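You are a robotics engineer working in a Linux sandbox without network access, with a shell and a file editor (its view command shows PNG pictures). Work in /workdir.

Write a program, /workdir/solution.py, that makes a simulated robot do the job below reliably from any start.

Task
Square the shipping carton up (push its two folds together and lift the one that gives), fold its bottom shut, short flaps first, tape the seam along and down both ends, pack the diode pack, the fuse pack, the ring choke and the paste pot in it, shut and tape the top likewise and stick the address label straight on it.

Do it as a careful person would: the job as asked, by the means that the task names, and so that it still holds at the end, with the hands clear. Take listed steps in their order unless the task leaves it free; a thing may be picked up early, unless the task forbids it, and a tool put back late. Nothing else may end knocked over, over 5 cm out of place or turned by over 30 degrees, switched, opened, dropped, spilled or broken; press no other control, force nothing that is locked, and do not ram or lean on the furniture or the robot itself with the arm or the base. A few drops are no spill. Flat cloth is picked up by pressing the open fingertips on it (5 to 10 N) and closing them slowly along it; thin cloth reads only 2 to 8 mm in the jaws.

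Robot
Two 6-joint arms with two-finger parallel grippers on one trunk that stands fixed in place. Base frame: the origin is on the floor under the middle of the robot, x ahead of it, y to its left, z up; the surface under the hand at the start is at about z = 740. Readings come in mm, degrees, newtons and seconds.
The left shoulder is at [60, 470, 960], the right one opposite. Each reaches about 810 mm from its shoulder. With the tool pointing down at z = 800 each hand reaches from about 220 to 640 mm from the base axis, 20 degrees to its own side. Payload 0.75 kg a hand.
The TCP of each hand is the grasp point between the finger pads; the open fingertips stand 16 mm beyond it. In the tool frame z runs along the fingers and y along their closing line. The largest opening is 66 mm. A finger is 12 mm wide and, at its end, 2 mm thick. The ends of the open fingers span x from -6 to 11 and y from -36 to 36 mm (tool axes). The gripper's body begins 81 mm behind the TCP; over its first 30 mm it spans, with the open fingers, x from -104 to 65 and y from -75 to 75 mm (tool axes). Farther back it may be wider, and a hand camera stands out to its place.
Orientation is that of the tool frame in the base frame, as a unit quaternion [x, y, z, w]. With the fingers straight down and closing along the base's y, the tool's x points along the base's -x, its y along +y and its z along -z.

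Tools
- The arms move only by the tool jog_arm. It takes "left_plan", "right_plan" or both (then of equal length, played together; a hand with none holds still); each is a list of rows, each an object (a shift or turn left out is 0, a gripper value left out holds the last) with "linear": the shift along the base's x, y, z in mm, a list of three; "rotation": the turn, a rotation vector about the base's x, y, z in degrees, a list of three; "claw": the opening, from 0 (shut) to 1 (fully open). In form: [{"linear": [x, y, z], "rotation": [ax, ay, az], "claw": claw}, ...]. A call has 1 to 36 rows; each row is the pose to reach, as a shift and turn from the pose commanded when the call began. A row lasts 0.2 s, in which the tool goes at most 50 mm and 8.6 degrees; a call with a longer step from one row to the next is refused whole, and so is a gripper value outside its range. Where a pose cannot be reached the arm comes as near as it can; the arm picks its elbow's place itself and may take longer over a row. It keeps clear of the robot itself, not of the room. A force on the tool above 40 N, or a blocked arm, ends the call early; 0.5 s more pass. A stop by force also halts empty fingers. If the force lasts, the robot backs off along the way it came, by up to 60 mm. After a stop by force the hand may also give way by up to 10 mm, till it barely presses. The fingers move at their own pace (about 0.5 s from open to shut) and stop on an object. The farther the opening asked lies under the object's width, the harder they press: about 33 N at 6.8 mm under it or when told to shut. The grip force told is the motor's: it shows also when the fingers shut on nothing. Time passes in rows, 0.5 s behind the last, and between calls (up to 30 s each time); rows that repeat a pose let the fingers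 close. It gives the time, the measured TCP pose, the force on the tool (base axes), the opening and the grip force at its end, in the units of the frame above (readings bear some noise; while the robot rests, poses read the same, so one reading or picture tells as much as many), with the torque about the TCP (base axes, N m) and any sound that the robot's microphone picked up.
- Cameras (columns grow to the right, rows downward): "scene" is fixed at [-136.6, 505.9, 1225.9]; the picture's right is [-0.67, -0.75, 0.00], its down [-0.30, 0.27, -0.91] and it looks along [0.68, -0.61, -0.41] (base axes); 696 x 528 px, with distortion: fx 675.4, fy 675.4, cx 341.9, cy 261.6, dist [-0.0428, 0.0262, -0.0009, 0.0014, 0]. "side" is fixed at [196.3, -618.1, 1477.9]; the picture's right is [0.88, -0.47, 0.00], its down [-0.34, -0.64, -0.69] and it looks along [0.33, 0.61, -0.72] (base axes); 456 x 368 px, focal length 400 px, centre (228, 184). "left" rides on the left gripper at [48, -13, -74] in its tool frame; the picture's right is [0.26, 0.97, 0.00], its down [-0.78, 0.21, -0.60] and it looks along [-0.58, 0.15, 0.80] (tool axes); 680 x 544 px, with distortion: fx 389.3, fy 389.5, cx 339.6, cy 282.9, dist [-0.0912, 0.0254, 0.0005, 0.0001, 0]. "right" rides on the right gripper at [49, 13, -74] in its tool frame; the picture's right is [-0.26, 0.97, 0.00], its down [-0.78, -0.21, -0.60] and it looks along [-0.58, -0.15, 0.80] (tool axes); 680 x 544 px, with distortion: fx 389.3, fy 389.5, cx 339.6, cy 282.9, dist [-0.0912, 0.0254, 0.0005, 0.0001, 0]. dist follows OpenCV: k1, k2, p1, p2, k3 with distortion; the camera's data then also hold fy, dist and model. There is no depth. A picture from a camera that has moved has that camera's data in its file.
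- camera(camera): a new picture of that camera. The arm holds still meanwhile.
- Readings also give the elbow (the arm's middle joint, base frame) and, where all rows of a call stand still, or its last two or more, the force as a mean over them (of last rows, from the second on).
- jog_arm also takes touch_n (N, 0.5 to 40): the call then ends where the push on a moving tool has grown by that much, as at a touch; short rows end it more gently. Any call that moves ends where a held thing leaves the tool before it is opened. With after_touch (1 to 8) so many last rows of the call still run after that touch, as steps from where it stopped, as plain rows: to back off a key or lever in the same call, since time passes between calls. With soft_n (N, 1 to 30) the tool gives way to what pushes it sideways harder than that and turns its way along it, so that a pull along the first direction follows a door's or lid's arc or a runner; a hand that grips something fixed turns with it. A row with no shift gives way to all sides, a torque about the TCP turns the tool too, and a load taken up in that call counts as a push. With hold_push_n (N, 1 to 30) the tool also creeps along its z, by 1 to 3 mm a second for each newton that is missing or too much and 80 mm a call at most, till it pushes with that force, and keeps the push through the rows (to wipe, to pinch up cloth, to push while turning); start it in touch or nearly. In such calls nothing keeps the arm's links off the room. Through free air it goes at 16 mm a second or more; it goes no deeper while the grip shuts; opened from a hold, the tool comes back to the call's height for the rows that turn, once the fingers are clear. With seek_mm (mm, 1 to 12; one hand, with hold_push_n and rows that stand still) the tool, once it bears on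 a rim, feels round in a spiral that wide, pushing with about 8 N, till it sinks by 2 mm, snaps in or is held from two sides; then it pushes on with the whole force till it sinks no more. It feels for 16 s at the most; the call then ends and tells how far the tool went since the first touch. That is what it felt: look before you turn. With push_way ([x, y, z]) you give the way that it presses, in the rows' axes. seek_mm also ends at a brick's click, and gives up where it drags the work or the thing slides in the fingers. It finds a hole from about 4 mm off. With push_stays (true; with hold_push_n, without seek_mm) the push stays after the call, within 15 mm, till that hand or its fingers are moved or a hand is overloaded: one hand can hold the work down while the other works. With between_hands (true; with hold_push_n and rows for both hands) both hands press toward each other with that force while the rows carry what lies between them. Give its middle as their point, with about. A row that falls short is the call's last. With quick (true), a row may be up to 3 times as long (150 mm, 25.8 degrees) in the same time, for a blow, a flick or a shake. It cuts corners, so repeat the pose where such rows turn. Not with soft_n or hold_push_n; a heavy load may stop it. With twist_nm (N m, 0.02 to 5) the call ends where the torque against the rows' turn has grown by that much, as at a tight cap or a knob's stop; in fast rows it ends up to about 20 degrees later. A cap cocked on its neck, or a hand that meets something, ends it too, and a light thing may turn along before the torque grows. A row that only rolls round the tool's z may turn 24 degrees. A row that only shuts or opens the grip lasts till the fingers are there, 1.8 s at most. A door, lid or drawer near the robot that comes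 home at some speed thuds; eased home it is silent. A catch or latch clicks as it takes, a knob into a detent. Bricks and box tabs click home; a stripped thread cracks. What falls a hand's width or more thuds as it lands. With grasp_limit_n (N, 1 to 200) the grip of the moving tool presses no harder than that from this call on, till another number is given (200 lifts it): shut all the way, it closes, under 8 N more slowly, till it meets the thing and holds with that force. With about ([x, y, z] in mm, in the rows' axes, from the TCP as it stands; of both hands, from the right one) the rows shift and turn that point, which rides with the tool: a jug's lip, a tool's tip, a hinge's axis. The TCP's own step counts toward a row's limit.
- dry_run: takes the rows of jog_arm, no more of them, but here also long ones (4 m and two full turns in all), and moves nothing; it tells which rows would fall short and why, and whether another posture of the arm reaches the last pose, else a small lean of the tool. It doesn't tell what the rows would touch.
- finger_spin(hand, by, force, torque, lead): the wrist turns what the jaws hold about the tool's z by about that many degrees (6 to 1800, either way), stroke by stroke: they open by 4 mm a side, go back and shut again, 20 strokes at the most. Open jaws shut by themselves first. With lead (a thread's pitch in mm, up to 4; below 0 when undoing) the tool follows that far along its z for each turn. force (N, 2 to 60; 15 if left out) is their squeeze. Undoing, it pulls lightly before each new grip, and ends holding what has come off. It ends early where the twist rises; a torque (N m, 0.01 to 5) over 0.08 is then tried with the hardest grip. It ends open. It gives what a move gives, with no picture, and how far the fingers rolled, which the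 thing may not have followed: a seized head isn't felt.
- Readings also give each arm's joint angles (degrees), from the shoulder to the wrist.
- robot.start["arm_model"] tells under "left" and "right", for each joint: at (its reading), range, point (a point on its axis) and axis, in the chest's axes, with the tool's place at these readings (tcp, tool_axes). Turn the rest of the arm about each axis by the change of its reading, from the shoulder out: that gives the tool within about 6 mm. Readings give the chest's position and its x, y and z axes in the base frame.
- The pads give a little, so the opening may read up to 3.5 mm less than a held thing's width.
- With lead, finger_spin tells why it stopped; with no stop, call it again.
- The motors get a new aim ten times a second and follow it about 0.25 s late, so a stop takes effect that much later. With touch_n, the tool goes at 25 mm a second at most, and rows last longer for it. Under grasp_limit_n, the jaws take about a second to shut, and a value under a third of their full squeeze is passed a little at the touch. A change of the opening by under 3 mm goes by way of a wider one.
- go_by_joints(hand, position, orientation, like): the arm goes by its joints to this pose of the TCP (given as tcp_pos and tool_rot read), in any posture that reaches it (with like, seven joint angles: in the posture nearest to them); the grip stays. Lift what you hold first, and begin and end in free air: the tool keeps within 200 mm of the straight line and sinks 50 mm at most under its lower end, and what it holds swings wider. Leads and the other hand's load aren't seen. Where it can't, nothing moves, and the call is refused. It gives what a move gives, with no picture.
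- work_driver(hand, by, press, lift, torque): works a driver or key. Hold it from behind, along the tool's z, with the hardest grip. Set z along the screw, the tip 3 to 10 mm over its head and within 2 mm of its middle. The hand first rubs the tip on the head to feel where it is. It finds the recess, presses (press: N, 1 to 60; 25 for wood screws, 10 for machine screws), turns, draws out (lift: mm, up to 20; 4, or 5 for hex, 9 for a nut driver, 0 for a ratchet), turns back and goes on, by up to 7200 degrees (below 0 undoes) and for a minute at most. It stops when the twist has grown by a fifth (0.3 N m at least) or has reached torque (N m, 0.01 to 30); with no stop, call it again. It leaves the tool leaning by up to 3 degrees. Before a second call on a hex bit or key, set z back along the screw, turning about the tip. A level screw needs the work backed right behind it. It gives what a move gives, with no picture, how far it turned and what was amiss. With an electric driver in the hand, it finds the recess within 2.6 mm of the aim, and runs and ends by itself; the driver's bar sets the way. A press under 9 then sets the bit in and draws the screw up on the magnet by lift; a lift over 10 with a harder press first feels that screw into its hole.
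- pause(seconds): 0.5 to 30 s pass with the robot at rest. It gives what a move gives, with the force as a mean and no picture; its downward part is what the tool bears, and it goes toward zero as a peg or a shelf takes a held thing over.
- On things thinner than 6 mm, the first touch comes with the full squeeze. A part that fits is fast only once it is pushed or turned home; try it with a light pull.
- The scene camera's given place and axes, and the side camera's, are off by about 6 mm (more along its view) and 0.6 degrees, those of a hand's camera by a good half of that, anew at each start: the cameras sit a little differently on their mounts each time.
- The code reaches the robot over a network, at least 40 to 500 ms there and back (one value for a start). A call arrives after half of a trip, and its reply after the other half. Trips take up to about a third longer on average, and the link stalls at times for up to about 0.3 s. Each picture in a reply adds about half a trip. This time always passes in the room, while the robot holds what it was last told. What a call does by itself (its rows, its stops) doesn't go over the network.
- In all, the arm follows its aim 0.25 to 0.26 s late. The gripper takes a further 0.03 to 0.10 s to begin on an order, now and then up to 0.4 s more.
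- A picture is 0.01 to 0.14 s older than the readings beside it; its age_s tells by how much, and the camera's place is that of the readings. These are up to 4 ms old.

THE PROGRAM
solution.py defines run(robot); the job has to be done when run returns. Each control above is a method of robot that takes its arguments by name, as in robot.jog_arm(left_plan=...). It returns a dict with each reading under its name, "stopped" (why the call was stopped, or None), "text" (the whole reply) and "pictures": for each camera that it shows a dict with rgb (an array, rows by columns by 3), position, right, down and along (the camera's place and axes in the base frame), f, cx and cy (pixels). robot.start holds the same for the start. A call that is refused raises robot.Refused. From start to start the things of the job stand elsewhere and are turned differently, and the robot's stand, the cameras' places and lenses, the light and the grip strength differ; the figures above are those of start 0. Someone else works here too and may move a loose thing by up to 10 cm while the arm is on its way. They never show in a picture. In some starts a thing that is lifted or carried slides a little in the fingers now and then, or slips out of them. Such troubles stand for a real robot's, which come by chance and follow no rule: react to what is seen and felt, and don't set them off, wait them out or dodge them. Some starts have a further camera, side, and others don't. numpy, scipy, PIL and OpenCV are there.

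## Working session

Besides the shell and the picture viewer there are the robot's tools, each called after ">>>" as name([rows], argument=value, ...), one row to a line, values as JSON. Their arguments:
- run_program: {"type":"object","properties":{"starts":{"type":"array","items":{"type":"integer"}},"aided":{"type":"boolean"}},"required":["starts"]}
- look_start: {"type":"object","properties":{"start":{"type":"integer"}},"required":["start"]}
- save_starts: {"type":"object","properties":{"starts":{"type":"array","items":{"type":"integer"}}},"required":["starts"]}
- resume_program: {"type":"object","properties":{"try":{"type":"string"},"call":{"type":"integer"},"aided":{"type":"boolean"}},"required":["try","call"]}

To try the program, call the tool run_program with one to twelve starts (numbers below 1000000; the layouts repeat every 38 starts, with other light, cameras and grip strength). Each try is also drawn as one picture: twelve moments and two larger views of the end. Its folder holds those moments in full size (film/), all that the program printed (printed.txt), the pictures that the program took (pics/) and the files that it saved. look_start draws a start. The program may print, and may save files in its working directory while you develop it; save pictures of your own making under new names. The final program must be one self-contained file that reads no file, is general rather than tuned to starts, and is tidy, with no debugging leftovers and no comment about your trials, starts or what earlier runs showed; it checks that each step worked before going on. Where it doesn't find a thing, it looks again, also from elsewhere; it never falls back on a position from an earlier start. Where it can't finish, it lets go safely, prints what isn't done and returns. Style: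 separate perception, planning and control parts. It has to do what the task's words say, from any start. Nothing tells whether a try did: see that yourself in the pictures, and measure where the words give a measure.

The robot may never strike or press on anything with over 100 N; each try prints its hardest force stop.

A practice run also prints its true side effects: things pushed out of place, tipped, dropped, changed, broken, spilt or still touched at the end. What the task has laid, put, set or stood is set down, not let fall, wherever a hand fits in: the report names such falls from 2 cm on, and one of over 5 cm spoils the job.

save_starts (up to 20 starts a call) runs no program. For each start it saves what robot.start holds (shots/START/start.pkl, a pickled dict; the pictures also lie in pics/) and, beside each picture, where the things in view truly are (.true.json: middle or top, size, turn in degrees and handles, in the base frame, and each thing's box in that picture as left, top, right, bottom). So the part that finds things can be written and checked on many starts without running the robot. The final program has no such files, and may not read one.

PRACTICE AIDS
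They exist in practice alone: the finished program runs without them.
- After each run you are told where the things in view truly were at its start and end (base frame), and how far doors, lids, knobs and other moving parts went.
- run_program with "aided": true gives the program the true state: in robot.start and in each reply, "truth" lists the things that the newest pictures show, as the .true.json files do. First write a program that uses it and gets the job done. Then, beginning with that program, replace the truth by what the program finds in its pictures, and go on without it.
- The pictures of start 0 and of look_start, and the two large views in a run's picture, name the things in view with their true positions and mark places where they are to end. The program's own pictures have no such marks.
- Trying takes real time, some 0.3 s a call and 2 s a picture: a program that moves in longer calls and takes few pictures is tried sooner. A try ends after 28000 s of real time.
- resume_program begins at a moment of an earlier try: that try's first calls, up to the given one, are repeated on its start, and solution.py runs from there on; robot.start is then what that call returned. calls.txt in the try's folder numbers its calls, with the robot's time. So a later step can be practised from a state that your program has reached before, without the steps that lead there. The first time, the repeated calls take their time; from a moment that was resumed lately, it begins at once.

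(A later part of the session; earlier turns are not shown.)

```bash
cd /workdir && ls && wc -l prog/*.py && cat patch.py
```

```text
ba1.py
ba2.py
ba3.py
ba4.py
build.py
chk.py
cr.py
dev.py
dry.py
ed.py
fake.py
g1.py
g2.py
g3.py
g4.py
g5.py
g6.py
hull.py
o.sh
off.py
patch.py
pics
prog
runs
shots
show.py
sn.py
solution.py
src
start0
sv.py
t.sh
tmp
tools.py
   211 prog/a_geometry.py
   261 prog/b_models.py
   417 prog/c_perception.py
   168 prog/d_planning.py
   696 prog/d_stages.py
   242 prog/e_control.py
   820 prog/f_job.py
  2815 total
def _t2(self):
    scene=self.scene; home=scene.feeder; shift=room_shift(scene); print(shift)
    def feeder(): return [(t['centre'],t['yaw']) for k,t in SPY.truth.items() if k=='label feeder'],scene.feeder[:3,3],yaw_of(scene.feeder)
    print(feeder())
    self.shove_feeder(shift); self.find_feeder(scene.label,120); print(feeder())
    self.shove_feeder((home-scene.feeder)[:3,3]*(1,1,0)); self.find_feeder(scene.label,120); print(feeder())
Job.open_carton=_t2
```

```bash
cd /workdir && cat prog/d_stages.py
```

```text
from d_planning import *


# ======================================================================================
# Planning of the steps: where the carton is to stand, and how each hand meets it
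# ======================================================================================

ENOUGH = 12.0
ROLLS = tuple(range(-180, 180, 30))
TIP = np.array([(x, y, 16.0) for x in (-2, 8) for y in (-2, 2)])
SHANK = np.array([(x, y, 0.0) for x in (-6, 11) for y in (-8, 8)])


@dataclass
class Plan:
    """For each hand a function that gives its pose, and how safe the whole is; below 0 it is not."""
    score: float
    tools: dict

    def poses(self, *sample):
        return {hand: tool(*sample) for hand, tool in self.tools.items()}

    def ways(self, samples):
        return {hand: [tool(*sample) for sample in samples] for hand, tool in self.tools.items()}


@dataclass
class Wish:
    """One hand's part in a step: its pose as tool(value, *sample), and the values to choose from."""
    hand: str
    tool: object
    options: list
    gap: float = 0
    elbow: float = FREE_ELBOW
    load: np.ndarray = field(default_factory=lambda: NO_BALLS)
    standoff: float = STANDOFF


def plan_hands(scene, samples, cartons, *wishes, touched=('carton', 'table')):
    """Chooses for one hand after the other. cartons holds the carton's state at each sample, or is None."""
    fixed = scene.only(*(name for name in touched if name != 'carton' and name not in scene.goods))
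    near = [fixed + (carton.blocks() if carton else []) for carton in cartons or [None] * len(samples)]
    plan, other = Plan(AMPLE, {}), None
    for wish in wishes:
        reach = Reach(wish.hand, scene.blocks(*touched), near, wish.gap, wish.load, wish.elbow, other)
        score, plan.tools[wish.hand] = reach.best(wish.tool, samples, wish.options, wish.standoff)
        plan.score = min(plan.score, score)
        if score < -20:
            return Plan(score, {rest.hand: functools.partial(rest.tool, rest.options[0][1]) for rest in wishes} | plan.tools)
        balls = np.vstack([finger_balls(round(wish.gap)), wish.load, body_balls(wish.hand)])
        other = [arm_balls(wish.hand, joints, balls) for joints in postures(wish.hand, plan.ways(samples)[wish.hand])]
    return plan


@functools.cache
def stances(azimuths, leans, rolls=ROLLS):
    """Tool axes to choose from, each with a cost; the first azimuth and the first lean cost nothing."""
    return [(abs(azimuth - azimuths[0]) / 20 + abs(lean - leans[0]) / 6, leaning(azimuth, lean, roll))
            for azimuth in azimuths for lean in leans for roll in rolls]


def lowest(tool):
    return apply(tool, TIP)[:, 2].min()


def toward_shoulder(hand, point):
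    return atan2(*(SHOULDER[hand] - point)[1::-1])


def clearance(scene, cartons):
    """The least distance between the carton, in any of these states, and the other things or the bench's edge."""
    points = np.array([carton.points() for carton in cartons])
    gaps = block_gaps(points, 0, scene.blocks('carton', 'table', 'stand'))
    inward = (points - scene.edge[:3, 3]) @ scene.edge[:3, 0]
    return np.minimum(gaps, np.where(points[..., 2] < scene.table + 5, inward + 15, np.inf).min(1))


def passage(scene, way):
    """The clearance along a way; as much as is lacking at its start is forgiven until it has left there."""
    gaps = clearance(scene, way)
    return (gaps + max(ENOUGH - gaps[0], 0) * np.linspace(1.5, 0, len(way)).clip(0, 1)).min()


def slides(start, goal):
    """Ways over the bench: shifting and turning at once, shifting first, or turning first."""
    swing, shift = wrap(yaw_of(goal.frame) - yaw_of(start.frame)), goal.middle - start.middle
    even = np.linspace(0, 1, 7)
    early, late = (2 * even).clip(0, 1), (2 * even - 1).clip(0, 1)
    return [[start.moved(along * shift, around * swing) for along, around in zip(*shares)]
            for shares in ((even, even), (early, late), (late, early))]


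def best_slide(scene, start, goal):
    best = (-np.inf, None)
    for way in slides(start, goal):
        if best[0] < ENOUGH:
            best = max(best, (passage(scene, way), way), key=lambda pair: pair[0])
    return best


def best_place(carton, seeds, scores, moving=4.0):
    """Where the least of scores(carton there) is highest; any move from the present place has a cost.

    seeds are rows of x, y and yaw for the carton's middle. Returns that score and the carton there.
    """
    here = np.append(carton.middle[:2], yaw_of(carton.frame))
    best = {'value': -np.inf}

    def consider(place):
        change = place - here
        there = carton.moved(np.append(change[:2], 0), change[2]) if change.any() else carton
        cost = moving * change.any() + np.hypot(*change[:2]) / 150 + abs(change[2]) / 60
        score = ENOUGH
        for part in itertools.chain([ENOUGH], scores(there)):
            score = min(score, part)
            value = score - cost - 30 * (score < 0)
            if value <= best['value']:
                return False
        best.update(value=value, score=score, carton=there, place=place)
        return True

    for place in [here] + [np.array(seed, float) for seed in seeds]:
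        consider(place)
    for size in (1, 0.5):
        steps = size * np.vstack([np.diag((24, 24, 10)), np.diag((-24, -24, -10))])
        for _ in range(6):
            if not any(consider(best['place'] + step) for step in steps):
                break
    return best['score'], best['carton']


def grid(xs, ys, yaws):
    return list(itertools.product(xs, ys, yaws))


def plan_look(scene, hand, mount, other, point, azimuth, elevation, distance, steady):
    """A pose from which the hand's camera sees the point from about that side; if steady, at just that elevation."""
    def tool(value):
        swing, rise, far, roll = value
        ray = -(heading(azimuth + swing) * cos(elevation + rise) + Z * sin(elevation + rise))
        camera = axes_from(ray, np.cross(ray, heading(azimuth + swing) - Z)) @ rot_z(roll) @ rot_x(-15)
        return pose(camera, point - ray * distance * far) @ inverse(mount)

    options = [(abs(swing) / 8 + abs(rise) / 4 + abs(far - 1) * 20 + abs(roll) / 40, (swing, rise, far, roll))
               for swing in (-50, -25, 0, 25, 50) for rise in ((0,) if steady else (-24, -12, 0, 12)) for far in (0.8, 1, 1.3, 1.7)
               for roll in (-90, -45, 0, 45, 90, 180)]
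    score, tool = Reach(hand, scene.blocks(), gap=FULL_GAP, other=[other]).best(tool, [()], options)
    return Plan(score, {hand: tool})


def plan_retreat(scene, hand, tool, gap, load, other):
    """A pose a little farther from everything, or None if the hand is clear."""
    reach = Reach(hand, scene.blocks(), gap=gap, load=load, other=[other] * 2)
    if reach.margins([[tool]])[0] > ENOUGH:
        return None
    away = unit((tool[:3, 3] - (scene.carton.middle if scene.carton else SHOULDER[OTHER[hand]])) * (1, 1, 0) + 1e-6)
    goals = [shifted(tool, 45 * unit(way)) for way in (-tool[:3, 2], Z - tool[:3, 2], Z, away + Z, away)]
    margins = reach.margins([[goal] for goal in goals]) + reach.margins([[blend(tool, goal, 0.4)] for goal in goals])
    return goals[int(np.argmax(margins + (4, 3, 4, 0, 0)))] if margins.max() > -60 else None


# ---- Making room. The left hand can only just reach the carton, and the label feeder may stand in its way.

ROOMY = 230.0    # a feeder this far to the left hinders nothing


def feeder_gap(scene, frames):
    """The least distance between the feeder at these frames and the other things or the bench's edge."""
    outline = np.array([(x, y, z) for x in (-1, 0, 1) for y in (-1, -0.5, 0, 0.5, 1) for z in (0.1, 1)]) * FEEDER_SIZE * (0.5, 0.5, 1)
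    points = np.vstack([apply(frame, outline) for frame in frames])
    inward = (points - scene.edge[:3, 3]) @ scene.edge[:3, 0]
    return min(block_gaps(points, 0, scene.blocks('feeder', 'label', 'table')), inward.min() + 30)


def plan_shove(scene, shift):
    """Both open fingertips push the feeder by the shift; the tool takes the share of it, and how far it stays off."""
    side = np.sign(shift @ scene.feeder[:3, 1])
    hand = 'right' if side > 0 else 'left'
    face = scene.feeder @ flat_pose(0, -side * FEEDER_SIZE[1] / 2, 24, -side * 90)

    def tool(stance, share, out):
        return shifted(face @ touching(stance, out * X, X, FULL_GAP), share * shift)

    options = [(cost + abs(tilt) / 8, rot_x(tilt) @ stance) for tilt in (0, -12, 12) for cost, stance in stances((0,), (40, 30, 50, 60), (0, 180))]
    return plan_hands(replace(scene, feeder=None, label=None), [(0, 15), (0.5, 0), (1, 0)], None,
                      Wish(hand, tool, options, FULL_GAP, 54, standoff=30), touched=('table',))


def room_shift(scene):
    """The shift that takes the feeder well to the left, about square to its side, or None."""
    def score(shift):
        return min(feeder_gap(scene, [shifted(scene.feeder, share * shift) for share in (0.25, 0.5, 0.75, 1)]) + 4, plan_shove(scene, shift).score, 8)

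    square = yaw_of(scene.feeder) + 90
    for length in np.arange(ROOMY - scene.feeder[1, 3], 35, -25):
        shift = max((length * heading(square + swing) for swing in (0, -8, 8, -16, 16)), key=score)
        if score(shift) > 0:
            return shift
    return None


# ---- Squaring up. In the carton's footing the left fold lies at x = -100 and the right one at +240.

def plan_drag(scene, way, hands):
    """Fingertips that press on the flat carton and take it along."""
    def wish(hand):
        along = 40 if len(hands) == 1 else {'left': -75, 'right': 150}[hand]
        azimuth = toward_shoulder(hand, apply(way[0].footing(), along * X))

        def tool(stance, carton):
            return touching(rot_z(azimuth) @ stance, apply(carton.footing(), (along, 0, 10)), Z)
        return Wish(hand, tool, stances((0, -30, 30), (15, 30, 42, 52), (-180, -90, 0, 90)))
    return plan_hands(scene, [(carton,) for carton in way[::2]], None, *map(wish, hands))


def leading(stance):
    """The fingertip's corner that leads along -x, and its height above the lowest one."""
    corners_ = TIP @ stance.T
    index = np.argmin(corners_[:, 0] - 1e-3 * corners_[:, 2])
    return TIP[index], corners_[index, 2] - corners_[:, 2].min()


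@functools.cache
def fold_stances(hand):
    """The folds lock unless a corner of the fingertip meets them at the height of the hinge."""
    leans, rises = {'left': ((24, 32, 40), (2.6, 4.8)), 'right': ((19, 25, 32), (0, 6))}[hand]
    return [(cost, stance) for cost, stance in stances((0, -20, 20, -40, 40), leans)
            if (SHANK @ stance.T)[:, 0].min() > (TIP @ stance.T)[:, 0].min() + 1 and rises[0] <= leading(stance)[1] <= rises[1]]


def plan_opening(scene, carton):
    """The left fingertip rests on the bench at its fold; the right one follows the fold that rises."""
    footing = carton.footing()

    def left(stance, skew, out):
        corner, rise = leading(stance)
        return footing @ with_tip_at(rot_z(180) @ stance, np.array([-LENGTH / 2 - out, 0, rise]), corner)

    def right(stance, skew, out):
        fold = np.array([LENGTH / 2 + WIDTH * cos(skew) + out, 0, BOARD + 0.8 + WIDTH * sin(skew)])
        return footing @ with_tip_at(stance, fold, leading(stance)[0])

    samples = [(FLAT, 12), (FLAT, -5), (30, -5), (60, -5), (20, 20)]
    return plan_hands(scene, samples, [replace(carton, skew=skew) for skew, _ in samples],
                      Wish('left', left, fold_stances('left'), elbow=LOADED_ELBOW, standoff=30),
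                      Wish('right', right, fold_stances('right'), standoff=30))


def plan_overbend(scene, carton):
    """The left fingertip pins a flap of the lowest wall; the right one leads the right wall past the square."""
    footing = carton.footing()

    def left(value, angle, radius, off):
        stance, along = value
        return footing @ touching(stance, np.array([along, -106, BOARD]), Z)

    def right(stance, angle, radius, off):
        outward, normal = np.array([cos(angle), 0, sin(angle)]), np.array([sin(angle), 0, -cos(angle)])
        point = np.array([LENGTH / 2, -15, BOARD]) + radius * outward + off * normal
        return footing @ with_tip_at(stance, point, leading(stance)[0])

    pins = [(cost + (40 - along) / 15, (stance, along)) for along in (40, 5, -30)
            for cost, stance in stances((-115, -135), (52, 45, 58), (-90, -60, -30, 0, 30, 60, 90))]
    samples = [(10, 165, BOARD), (30, 133, 17), (60, 133, 7), (90, 133, BOARD), (135, 133, BOARD), (60, 150, 30)]
    return plan_hands(scene, samples, [replace(carton, skew=skew) for skew in (21, 35, 62, 90, 135, 90)],
                      Wish('left', left, pins), Wish('right', right, fold_stances('right'), standoff=30))


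def squaring_scores(scene, carton):
    yield clearance(scene, [replace(carton, skew=skew) for skew in (FLAT, 90, 135)]).min()
    yield plan_opening(scene, carton).score
    yield plan_overbend(scene, carton).score
    square = replace(carton, skew=90)
    yield max(plan_pinch(scene, carry_way(scene, square, stood_up(scene, square, x))).score for x in (390, 440))


# ---- Moving the squared carton

def stood_up(scene, carton, x):
    """The squared carton, that far ahead, after a quarter turn that brings its near flaps up."""
    return Carton(flat_pose(x, *carton.middle[1:], yaw_of(carton.frame)), carton.skew).on(scene.table)


def squeeze_frame(start, goal):
    """In the carton's frame: the middle between the fingertips, x toward the right hand's wall and z up.

    For a quarter turn it lies low on the side that is to rise, so that the carton's own weight turns it.
    Also returns half the width there and the angle of that turn.
    """
    rotation = start.frame[:3, :3]
    axis = int(abs(rotation[1, 1]) > 0.6 * abs(rotation[1, 0]) and abs(rotation[2, 1]) < 0.5)
    up, rising = rotation[2].round(), goal.frame[2, :3].round()
    axes = axes_from(up, -np.sign(rotation[1, axis]) * np.eye(3)[axis])
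    roll = atan2(rising @ axes[:, 1], rising @ up)
    return pose(axes, (rising * (84, 0, 62) - up * (48, 0, 62)) * (abs(roll) > 1)), OUTER[axis], roll


def carry_way(scene, start, goal):
    """The carton lifted, rolled about the line between the hands, and set down."""
    grip, _, roll = squeeze_frame(start, goal)
    first, last = (carton.frame @ pose(grip[:3, :3]) for carton in (start, goal))
    swing = wrap(yaw_of(last) - yaw_of(first))
    frames = [pose(rot_z(yaw_of(first) + share * swing) @ rot_x(share * roll) @ grip[:3, :3].T,
                   (1 - share) * first[:3, 3] + share * last[:3, 3]) for share in np.linspace(0, 1, 13)]
    lifts = np.interp(range(13), (0, 7, 10, 12), (3, 16, 16, 6)) * (abs(roll) > 1)
    return [start] + [start.at(frame).on(scene.table + lift) for frame, lift in zip(frames, lifts)] + [goal]


def pivoting(rotation, point, normal):
    """Tool pose whose foremost fingertip corner, or the middle of such an edge, meets a face at the point."""
    depths = TIP @ rotation.T @ normal
    return with_tip_at(rotation, point, np.average(TIP, 0, np.exp((depths.min() - depths) / 0.4)))
< truncated lines 313-404 >
...th counts from the wall's normal."""
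    level = carton.walls()[index][0][:3, :3]
    hinged = functools.cache(functools.partial(carton.flap, index))

    def tool(stance, angle, out):
        flap = hinged(angle)
        return touching(level @ stance, apply(flap, (BOARD + out, 0, radius)), flap[:3, 0])
    return tool


def plan_short_flaps(scene, carton):
    samples = [(0, 20), (0, 0), (45, 0), (90, 0), (130, 0), (60, 0)]
    cartons = [replace(carton, up=(angle, angle, 0, 0)) for angle, _ in samples]
    return plan_hands(scene, samples, cartons, *(Wish(hand, on_flap(carton, SHORT_FLAP[hand]),
                                                      stances((0, -30, 30), (25, 20, 32, 40))) for hand in HANDS))


def short_flap_scores(scene, carton):
    yield clearance(scene, [carton]).min()
    yield plan_short_flaps(scene, carton).score


def plan_first_long_flap(scene, carton):
    """The right fingers, spread, hold both short flaps down while the left hand folds its long flap."""
    fold = on_flap(carton, LONG_FLAP['left'])

    def spreader(stance, angle, out, height):
        return carton.frame @ with_tip_at(stance, np.array([0, -20 - sin(8) * max(height - 47, 0), height]))

    samples = [(0, 20, 130), (0, 0, 22), (45, 0, 22), (90, 0, 22), (90, 0, 130)]
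    return plan_hands(scene, samples, None, Wish('right', spreader, stances((-90,), (8,), (180,)), 50, standoff=0),
                      Wish('left', lambda stance, angle, out, height: fold(stance, angle, out),
                           stances((10, -10, 30, 50), (47, 54, 40), (180, 150, -150, 120, -120, 0))))


def plan_second_long_flap(scene, carton, left):
    """The right hand folds its long flap while the left, at the pose left, keeps the other one down."""
    samples = [(0, 20), (0, 0), (45, 0), (90, 0), (45, 0)]
    cartons = [replace(carton, up=(90, 90, 90, angle)) for angle, _ in samples]
    return plan_hands(scene, samples, cartons, Wish('left', lambda *_: left, [(0, None)], standoff=0),
                      Wish('right', on_flap(carton, LONG_FLAP['right'], 56), stances((0, -25, 25), (35, 28, 42))))


# ---- Taping. The roller runs toward the robot; a station is its place along the seam, its height
# above the top, and the gun's tilt toward the way it runs.

GUN_GRIP = pose(axes_from(-Z, -X), (-193, 32, -11))
NOSE = np.array([(ROLLER * cos(a), ROLLER * sin(a), -GUN_HALF) for a in range(0, 360, 10)])


def gun_on_nose(table, foot, yaw, pitch):
    """The gun with its handle raised by pitch and its roller on the bench."""
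    rotation = rot_z(yaw) @ rot_y(pitch)
    return pose(rotation, np.append((foot + GUN_HALF * rotation[:, 2])[:2], table - (NOSE @ rotation.T)[:, 2].min()))


def plan_raising(scene, gun):
    """The gun would pivot in the jaws if lifted level, so it is drawn up on its nose; the tool takes the share of that way."""
    def tool(value, share):
        foot, yaw = value
        drawn = np.interp(share, (0.07, 0.75), (0, 1))
        return gun_on_nose(scene.table, (1 - drawn) * gun[:3, 3] + drawn * foot,
                           yaw_of(gun) + drawn * (yaw - yaw_of(gun)), 90 * share) @ GUN_GRIP

    options = [(np.linalg.norm((x, y) - gun[:2, 3]) / 60 + abs(yaw + 90) / 15, (np.array([x, y, 0]), yaw))
               for x in (400, 450, 500) for y in (-380, -430, -480, -530) for yaw in (-90, -110, -70)]
    load = moved_balls(inverse(GUN_GRIP), GUN_BALLS[GUN_BALLS[:, 0] < -60])
    return plan_hands(replace(scene, gun=None), [(share,) for share in (0, 0.25, 0.5, 0.75, 1)], None,
                      Wish('right', tool, options, 30, 54, load, 0), touched=('table',))


def seam_frame(carton):
    return carton.frame @ flat_pose(0, 0, OUTER[2], 180)


def gun_at(carton, along, height, tilt):
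    return seam_frame(carton) @ pose(rot_z(90) @ rot_y(90) @ rot_z(tilt), (along, 0, height))


def gun_wrench(tool, force):
    """What the hand has to bear for the gun's weight and for a force at its roller."""
    gun, tcp, weight = tool @ inverse(GUN_GRIP), tool[:3, 3], GUN_WEIGHT * Z
    moment = np.cross(gun[:3, 3] - tcp, force) + np.cross(apply(gun, GUN_MIDDLE) - tcp, weight)
    return np.append(force + 1.4 * weight, moment / 1000)


def roller_force(tool, moment, way):
    """How hard the roller presses that way, told by the moment about the fingers, which reads truest."""
    idle, loaded = (gun_wrench(tool, force)[3:] @ tool[:3, 2] for force in (0 * way, way))
    return (-moment @ tool[:3, 2] - idle) / (loaded - idle)


def gun_way(scene, start, goal, load):
    """Poses for straight moves, on which the gun keeps hanging as it does."""
    def tool(corners_, leg, share):
        return blend(corners_[leg], corners_[leg + 1], share)

    top = max(start[2, 3], goal[2, 3])
    options = [(rise / 30 + abs(late - 0.5) * 2, (start, shifted(via, Z * (top + rise - via[2, 3])), goal)) for rise in (0, 40, 80)
               for late in (0, 0.5, 1) for via in (blend(start, goal, late), pose(blend(start, goal, 0.5)[:3, :3], (start[0, 3], goal[1, 3], 0)),
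                                                   pose(blend(start, goal, 0.5)[:3, :3], (goal[0, 3], start[1, 3], 0)))]
    samples = [(0, 0.33), (0, 0.67), (0, 1), (1, 0.33), (1, 0.67)]
    _, best = Reach('right', scene.blocks(), gap=22, load=load, elbow=54).best(tool, samples, options)
    return [best(0, 1), goal]


def plan_taping(scene, carton):
    """The right hand's tool takes a station and the share of the last tilt; the left one presses and braces."""
    def right(last_tilt, along, height, share, aside=0):
        return shifted(gun_at(carton, along, height, 5 + share * (last_tilt - 5)) @ GUN_GRIP, -aside * carton.frame[:3, 1])

    stations = [(-140, -40, 0, 110), (-135, -40, 0), (-112, 24, 0), (-5, 13, 0), (94, 13, 0.1), (118, 20, 1),
                (131, 8, 1), (116, -46, 1), (150, -30, 0.3), (170, 60, 0.1)]
    gun = Wish('right', right, [(0, 64), (3, 58), (6, 52)], 22, LOADED_ELBOW, moved_balls(inverse(GUN_GRIP), GUN_BALLS), 0)
    return plan_hands(replace(scene, gun=None), stations, None, gun, touched=('carton',))


def plan_pressing(scene, carton, taping, bracing):
    """The left hand straddles the seam until the tape holds, then braces the carton beside the seam."""
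    spot, gap = ((-10, 52), 0) if bracing else ((-52, 0), FULL_GAP)
    stations = [(-5, 13, 0), (45, 13, 0.05), (94, 13, 0.1), (116, -46, 1)] if bracing else [(-112, 24, 0), (-5, 13, 0)]

    def left(stance, *_):
        return carton.frame @ touching(stance, np.append(spot, OUTER[2]), Z)

    options = stances((90, 70, 110), (45, 38, 52), (180, 120, -120, 0)) if bracing else stances((140, 125, 160), (38, 30, 46), (180, 0))
    gun = Wish('right', lambda _, *station: taping.tools['right'](*station), [(0, None)], 22,
               load=moved_balls(inverse(GUN_GRIP), GUN_BALLS), standoff=0)
    return plan_hands(replace(scene, gun=None), stations, [replace(carton, up=SHUT)] * len(stations), gun, Wish('left', left, options, gap))


def plan_shutting(scene, carton, left):
    """The right hand straddles the seam and shuts both long flaps, so that the left one can take the pose left."""
    def right(stance, height):
        return carton.frame @ touching(stance, np.array([58, 0, OUTER[2] + height]), Z)

    return plan_hands(scene, [(0,), (70,)], None, Wish('left', lambda *_: left, [(0, None)], FULL_GAP, standoff=0),
                      Wish('right', right, stances((0, 180), (0, 10, 20), (0, 180)), FULL_GAP, standoff=0))


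def taping_scores(scene, carton):
    taping = plan_taping(scene, carton)
    yield taping.score
    for bracing in (True, False):
        pressing = plan_pressing(scene, carton, taping, bracing)
        yield pressing.score + 4
    yield plan_shutting(scene, carton, pressing.tools['left']()).score + 4


def long_flap_scores(scene, carton):
    yield clearance(scene, [carton]).min()
    yield from taping_scores(scene, carton)
    first = plan_first_long_flap(scene, carton)
    yield first.score
    yield plan_second_long_flap(scene, carton, first.tools['left'](90, 0, 0)).score


# ---- Packing. The left hand brings each good from the tray to a spot on the bench; the right one,
# which can lean so as to pass between the flaps, puts it in. A good's frame has x along its length.

SLOTS = {'diode pack': (32, 26), 'ring choke': (22, -43), 'fuse pack': (-32, 36), 'paste pot': (-37, -43)}
PACKING_LEAN = 30


def grip_of(name, lean, roll, height, offset=0):
    """The tool in the good's frame: jaws level and across it, the wrist leaning toward +x, the tip at that height."""
    middle = (height + GOODS[name][2]) / 2
    return with_tip_at(leaning(0, lean, roll), np.array([offset - (middle - height) * sin(lean) / cos(lean), 0, height]))


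def turned_goods(name, frame):
    """The frames that look alike to the hand."""
    return [frame @ flat_pose(0, 0, 0, yaw) for yaw in range(0, 360, 20 if name in ROUND else 180)]


def plan_taking(scene, hand, name, frame, grips):
    """The tool takes a height above the good. Jaws may come in askew, as the good turns into them."""
    def tool(value, height):
        return shifted(value[0], height * Z)

    if not grips:
        return Plan(-99, {}), None
    askew = [(0, WORLD)] if name in ROUND else [(abs(yaw) / 4 + abs(tilt) / 3, pose(rot_z(yaw) @ rot_x(tilt)))
                                                for yaw in (0, -12, 12) for tilt in (0, -12, 12, -22, 22)]
    centre = pose(None, GOODS[name][2] / 2 * Z)
    options = [(cost + extra, (turned @ centre @ twist @ inverse(centre) @ grip, grip)) for cost, grip in grips
               for turned in turned_goods(name, frame) for extra, twist in askew]
    others = replace(scene, goods={other: place for other, place in scene.goods.items() if other != name})
    touched = ('table',) + ('tray',) * (scene.tray is not None)
    plan = plan_hands(others, [(0,), (50,)], None, Wish(hand, tool, options, taking_gap(name)), touched=touched)
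    return plan, plan.tools[hand].args[0][1]


def taking_gap(name):
    return min(GOODS[name][1] + 20, FULL_GAP) if name in GOODS else 20


def handover_spots(scene, name):
    """Frames on the bench with room for a good and for the right hand that takes it, each with a cost."""
    spots = [(abs(y + 90) / 100, flat_pose(x, y, scene.table, toward_shoulder('left', np.array([x, y, 0])) + swing))
             for x in (scene.edge[0, 3] + 65, 400, 460, 520) for y in (-20, -60, -100, -140, -180) for swing in (0, -25)]
    frames, blocks = np.array([frame for _, frame in spots]), scene.blocks('table', name)
    reach = Reach('right', blocks, gap=FULL_GAP)
    grip = packing_grip('ring choke')
    room = np.maximum(*(reach.margins((frames @ turned @ grip)[:, None]) for turned in (WORLD, flat_pose(0, 0, 0, 180))))
    return list(itertools.compress(spots, (room > 10) & (block_gaps(frames[:, None, :3, 3], 0, blocks) > 55)))


def plan_handover(scene, name, grips, hand='left'):
    """Where a hand sets a thing down; the tool takes a height above that place."""
    def tool(value, height):
        return shifted(value, height * Z)

    options = [(cost + extra, frame @ turned @ grip) for cost, frame in handover_spots(scene, name) for extra, grip in grips
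               for turned in (WORLD, flat_pose(0, 0, 0, 180))[:1 + (hand == 'right' or name == 'label')]]
    if not options:
        return Plan(-99, {})
    return plan_hands(scene, [(0,), (50,)], None, Wish(hand, tool, options, FULL_GAP), touched=('table',))


def handover_grips(scene, name):
    """The left hand's grips on a good, each with a cost that also tells how well it can then be set down."""
    grips = [grip_of(name, lean, roll, 4 if name == 'ring choke' else 8) for lean in (18, 26, 34, 42, 50) for roll in (0, 180)]
    scores = [plan_handover(scene, name, [(0, grip)]).score for grip in grips]
    return [(max(ENOUGH - score, 0) + index / 4, grip) for index, (score, grip) in enumerate(zip(scores, grips)) if score > 0]


def packing_grip(name):
    """High on the good and toward its outer end, so that the gripper's body just passes over the long flap."""
    return grip_of(name, PACKING_LEAN, 0, 6 if name == 'ring choke' else 13, abs(SLOTS[name][1]) - 43)


def slot_of(carton, name):
    along, across = SLOTS[name]
    return carton.frame @ flat_pose(along, across, -SHORT_HINGE, -90 * np.sign(across))


def plan_placing(scene, carton, name):
    """The hand enters steeply and near the middle, and leans over once its camera is between the flaps.

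    The tool takes the height above the slot.
    """
    along, across = SLOTS[name]
    grip, tilt = packing_grip(name), (abs(along) - 14) / 2

    def tool(_, height):
        steeper, inward, nearer = (np.interp(height, (0, 16, 36), shares) for shares in ((0, 6, 12), (0, 4, 8), (0, 0, 0.5)))
        rotation = rot_y(-np.sign(along) * tilt * (1 - nearer)) @ rot_z(-90 * np.sign(across))
        floor = -SHORT_HINGE + 4 + GOODS[name][1] / 2 * sin(tilt)
        tip = apply(pose(rotation, (along * (1 - nearer), across - np.sign(across) * inward, floor + height)) @ grip, FINGERTIP)
        return carton.frame @ with_tip_at(rotation @ rot_y(-steeper) @ grip[:3, :3], tip)

    return plan_hands(replace(scene, goods={}), [(170,), (36,), (0,)], None, Wish('right', tool, [(0, None)], FULL_GAP, standoff=0))


def packing_scores(scene, carton, names):
    yield clearance(scene, [carton]).min()
    for name in names:
        yield plan_placing(scene, carton, name).score
    yield plan_handover(replace(scene, carton=carton), 'diode pack', [(0, grip_of('diode pack', 34, roll, 8)) for roll in (0, 180)]).score


# ---- Labelling. A label's frame has x from its free end toward its far end.

def label_grip(frame, along, height, tilt):
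    return frame @ with_tip_at(axes_from((cos(tilt), 0, -sin(tilt)), Y), np.array([along, 0, height]))


def plan_peeling(scene):
    tool = label_grip(scene.label, 15 - LABEL_SIZE[0] / 2, 3, 50)
    return plan_hands(scene, [()], None, Wish('left', lambda _: tool, [(0, None)], 26), touched=('label', 'feeder'))


def label_place(carton):
    return carton.frame @ pose(None, (0, 20, OUTER[2]))


def plan_laying(scene, carton):
    """The left hand lays the label down as it hangs; the right one dabs it. Each takes its own spot."""
    place = label_place(carton)

    def right(stance, _, spot):
        return touching(stance, apply(place, spot), Z)

    samples = [((-20, 110, 40), (70, -70, 60)), ((-34, 35, 36), (70, -70, 60)), ((-42, 7, 35), (40, 0, 0)),
               ((-75, 14, 35), (40, 0, 0)), ((-110, 70, 35), (0, 0, 0))]
    return plan_hands(scene, samples, [carton] * 5, Wish('left', lambda _, station, spot: label_grip(place, *station), [(0, None)], 10, standoff=0),
                      Wish('right', right, stances((-130, -100, -70), (25, 15, 35))))


def labelling_scores(scene, carton):
    yield clearance(scene, [carton]).min()
    yield plan_laying(scene, carton).score
```

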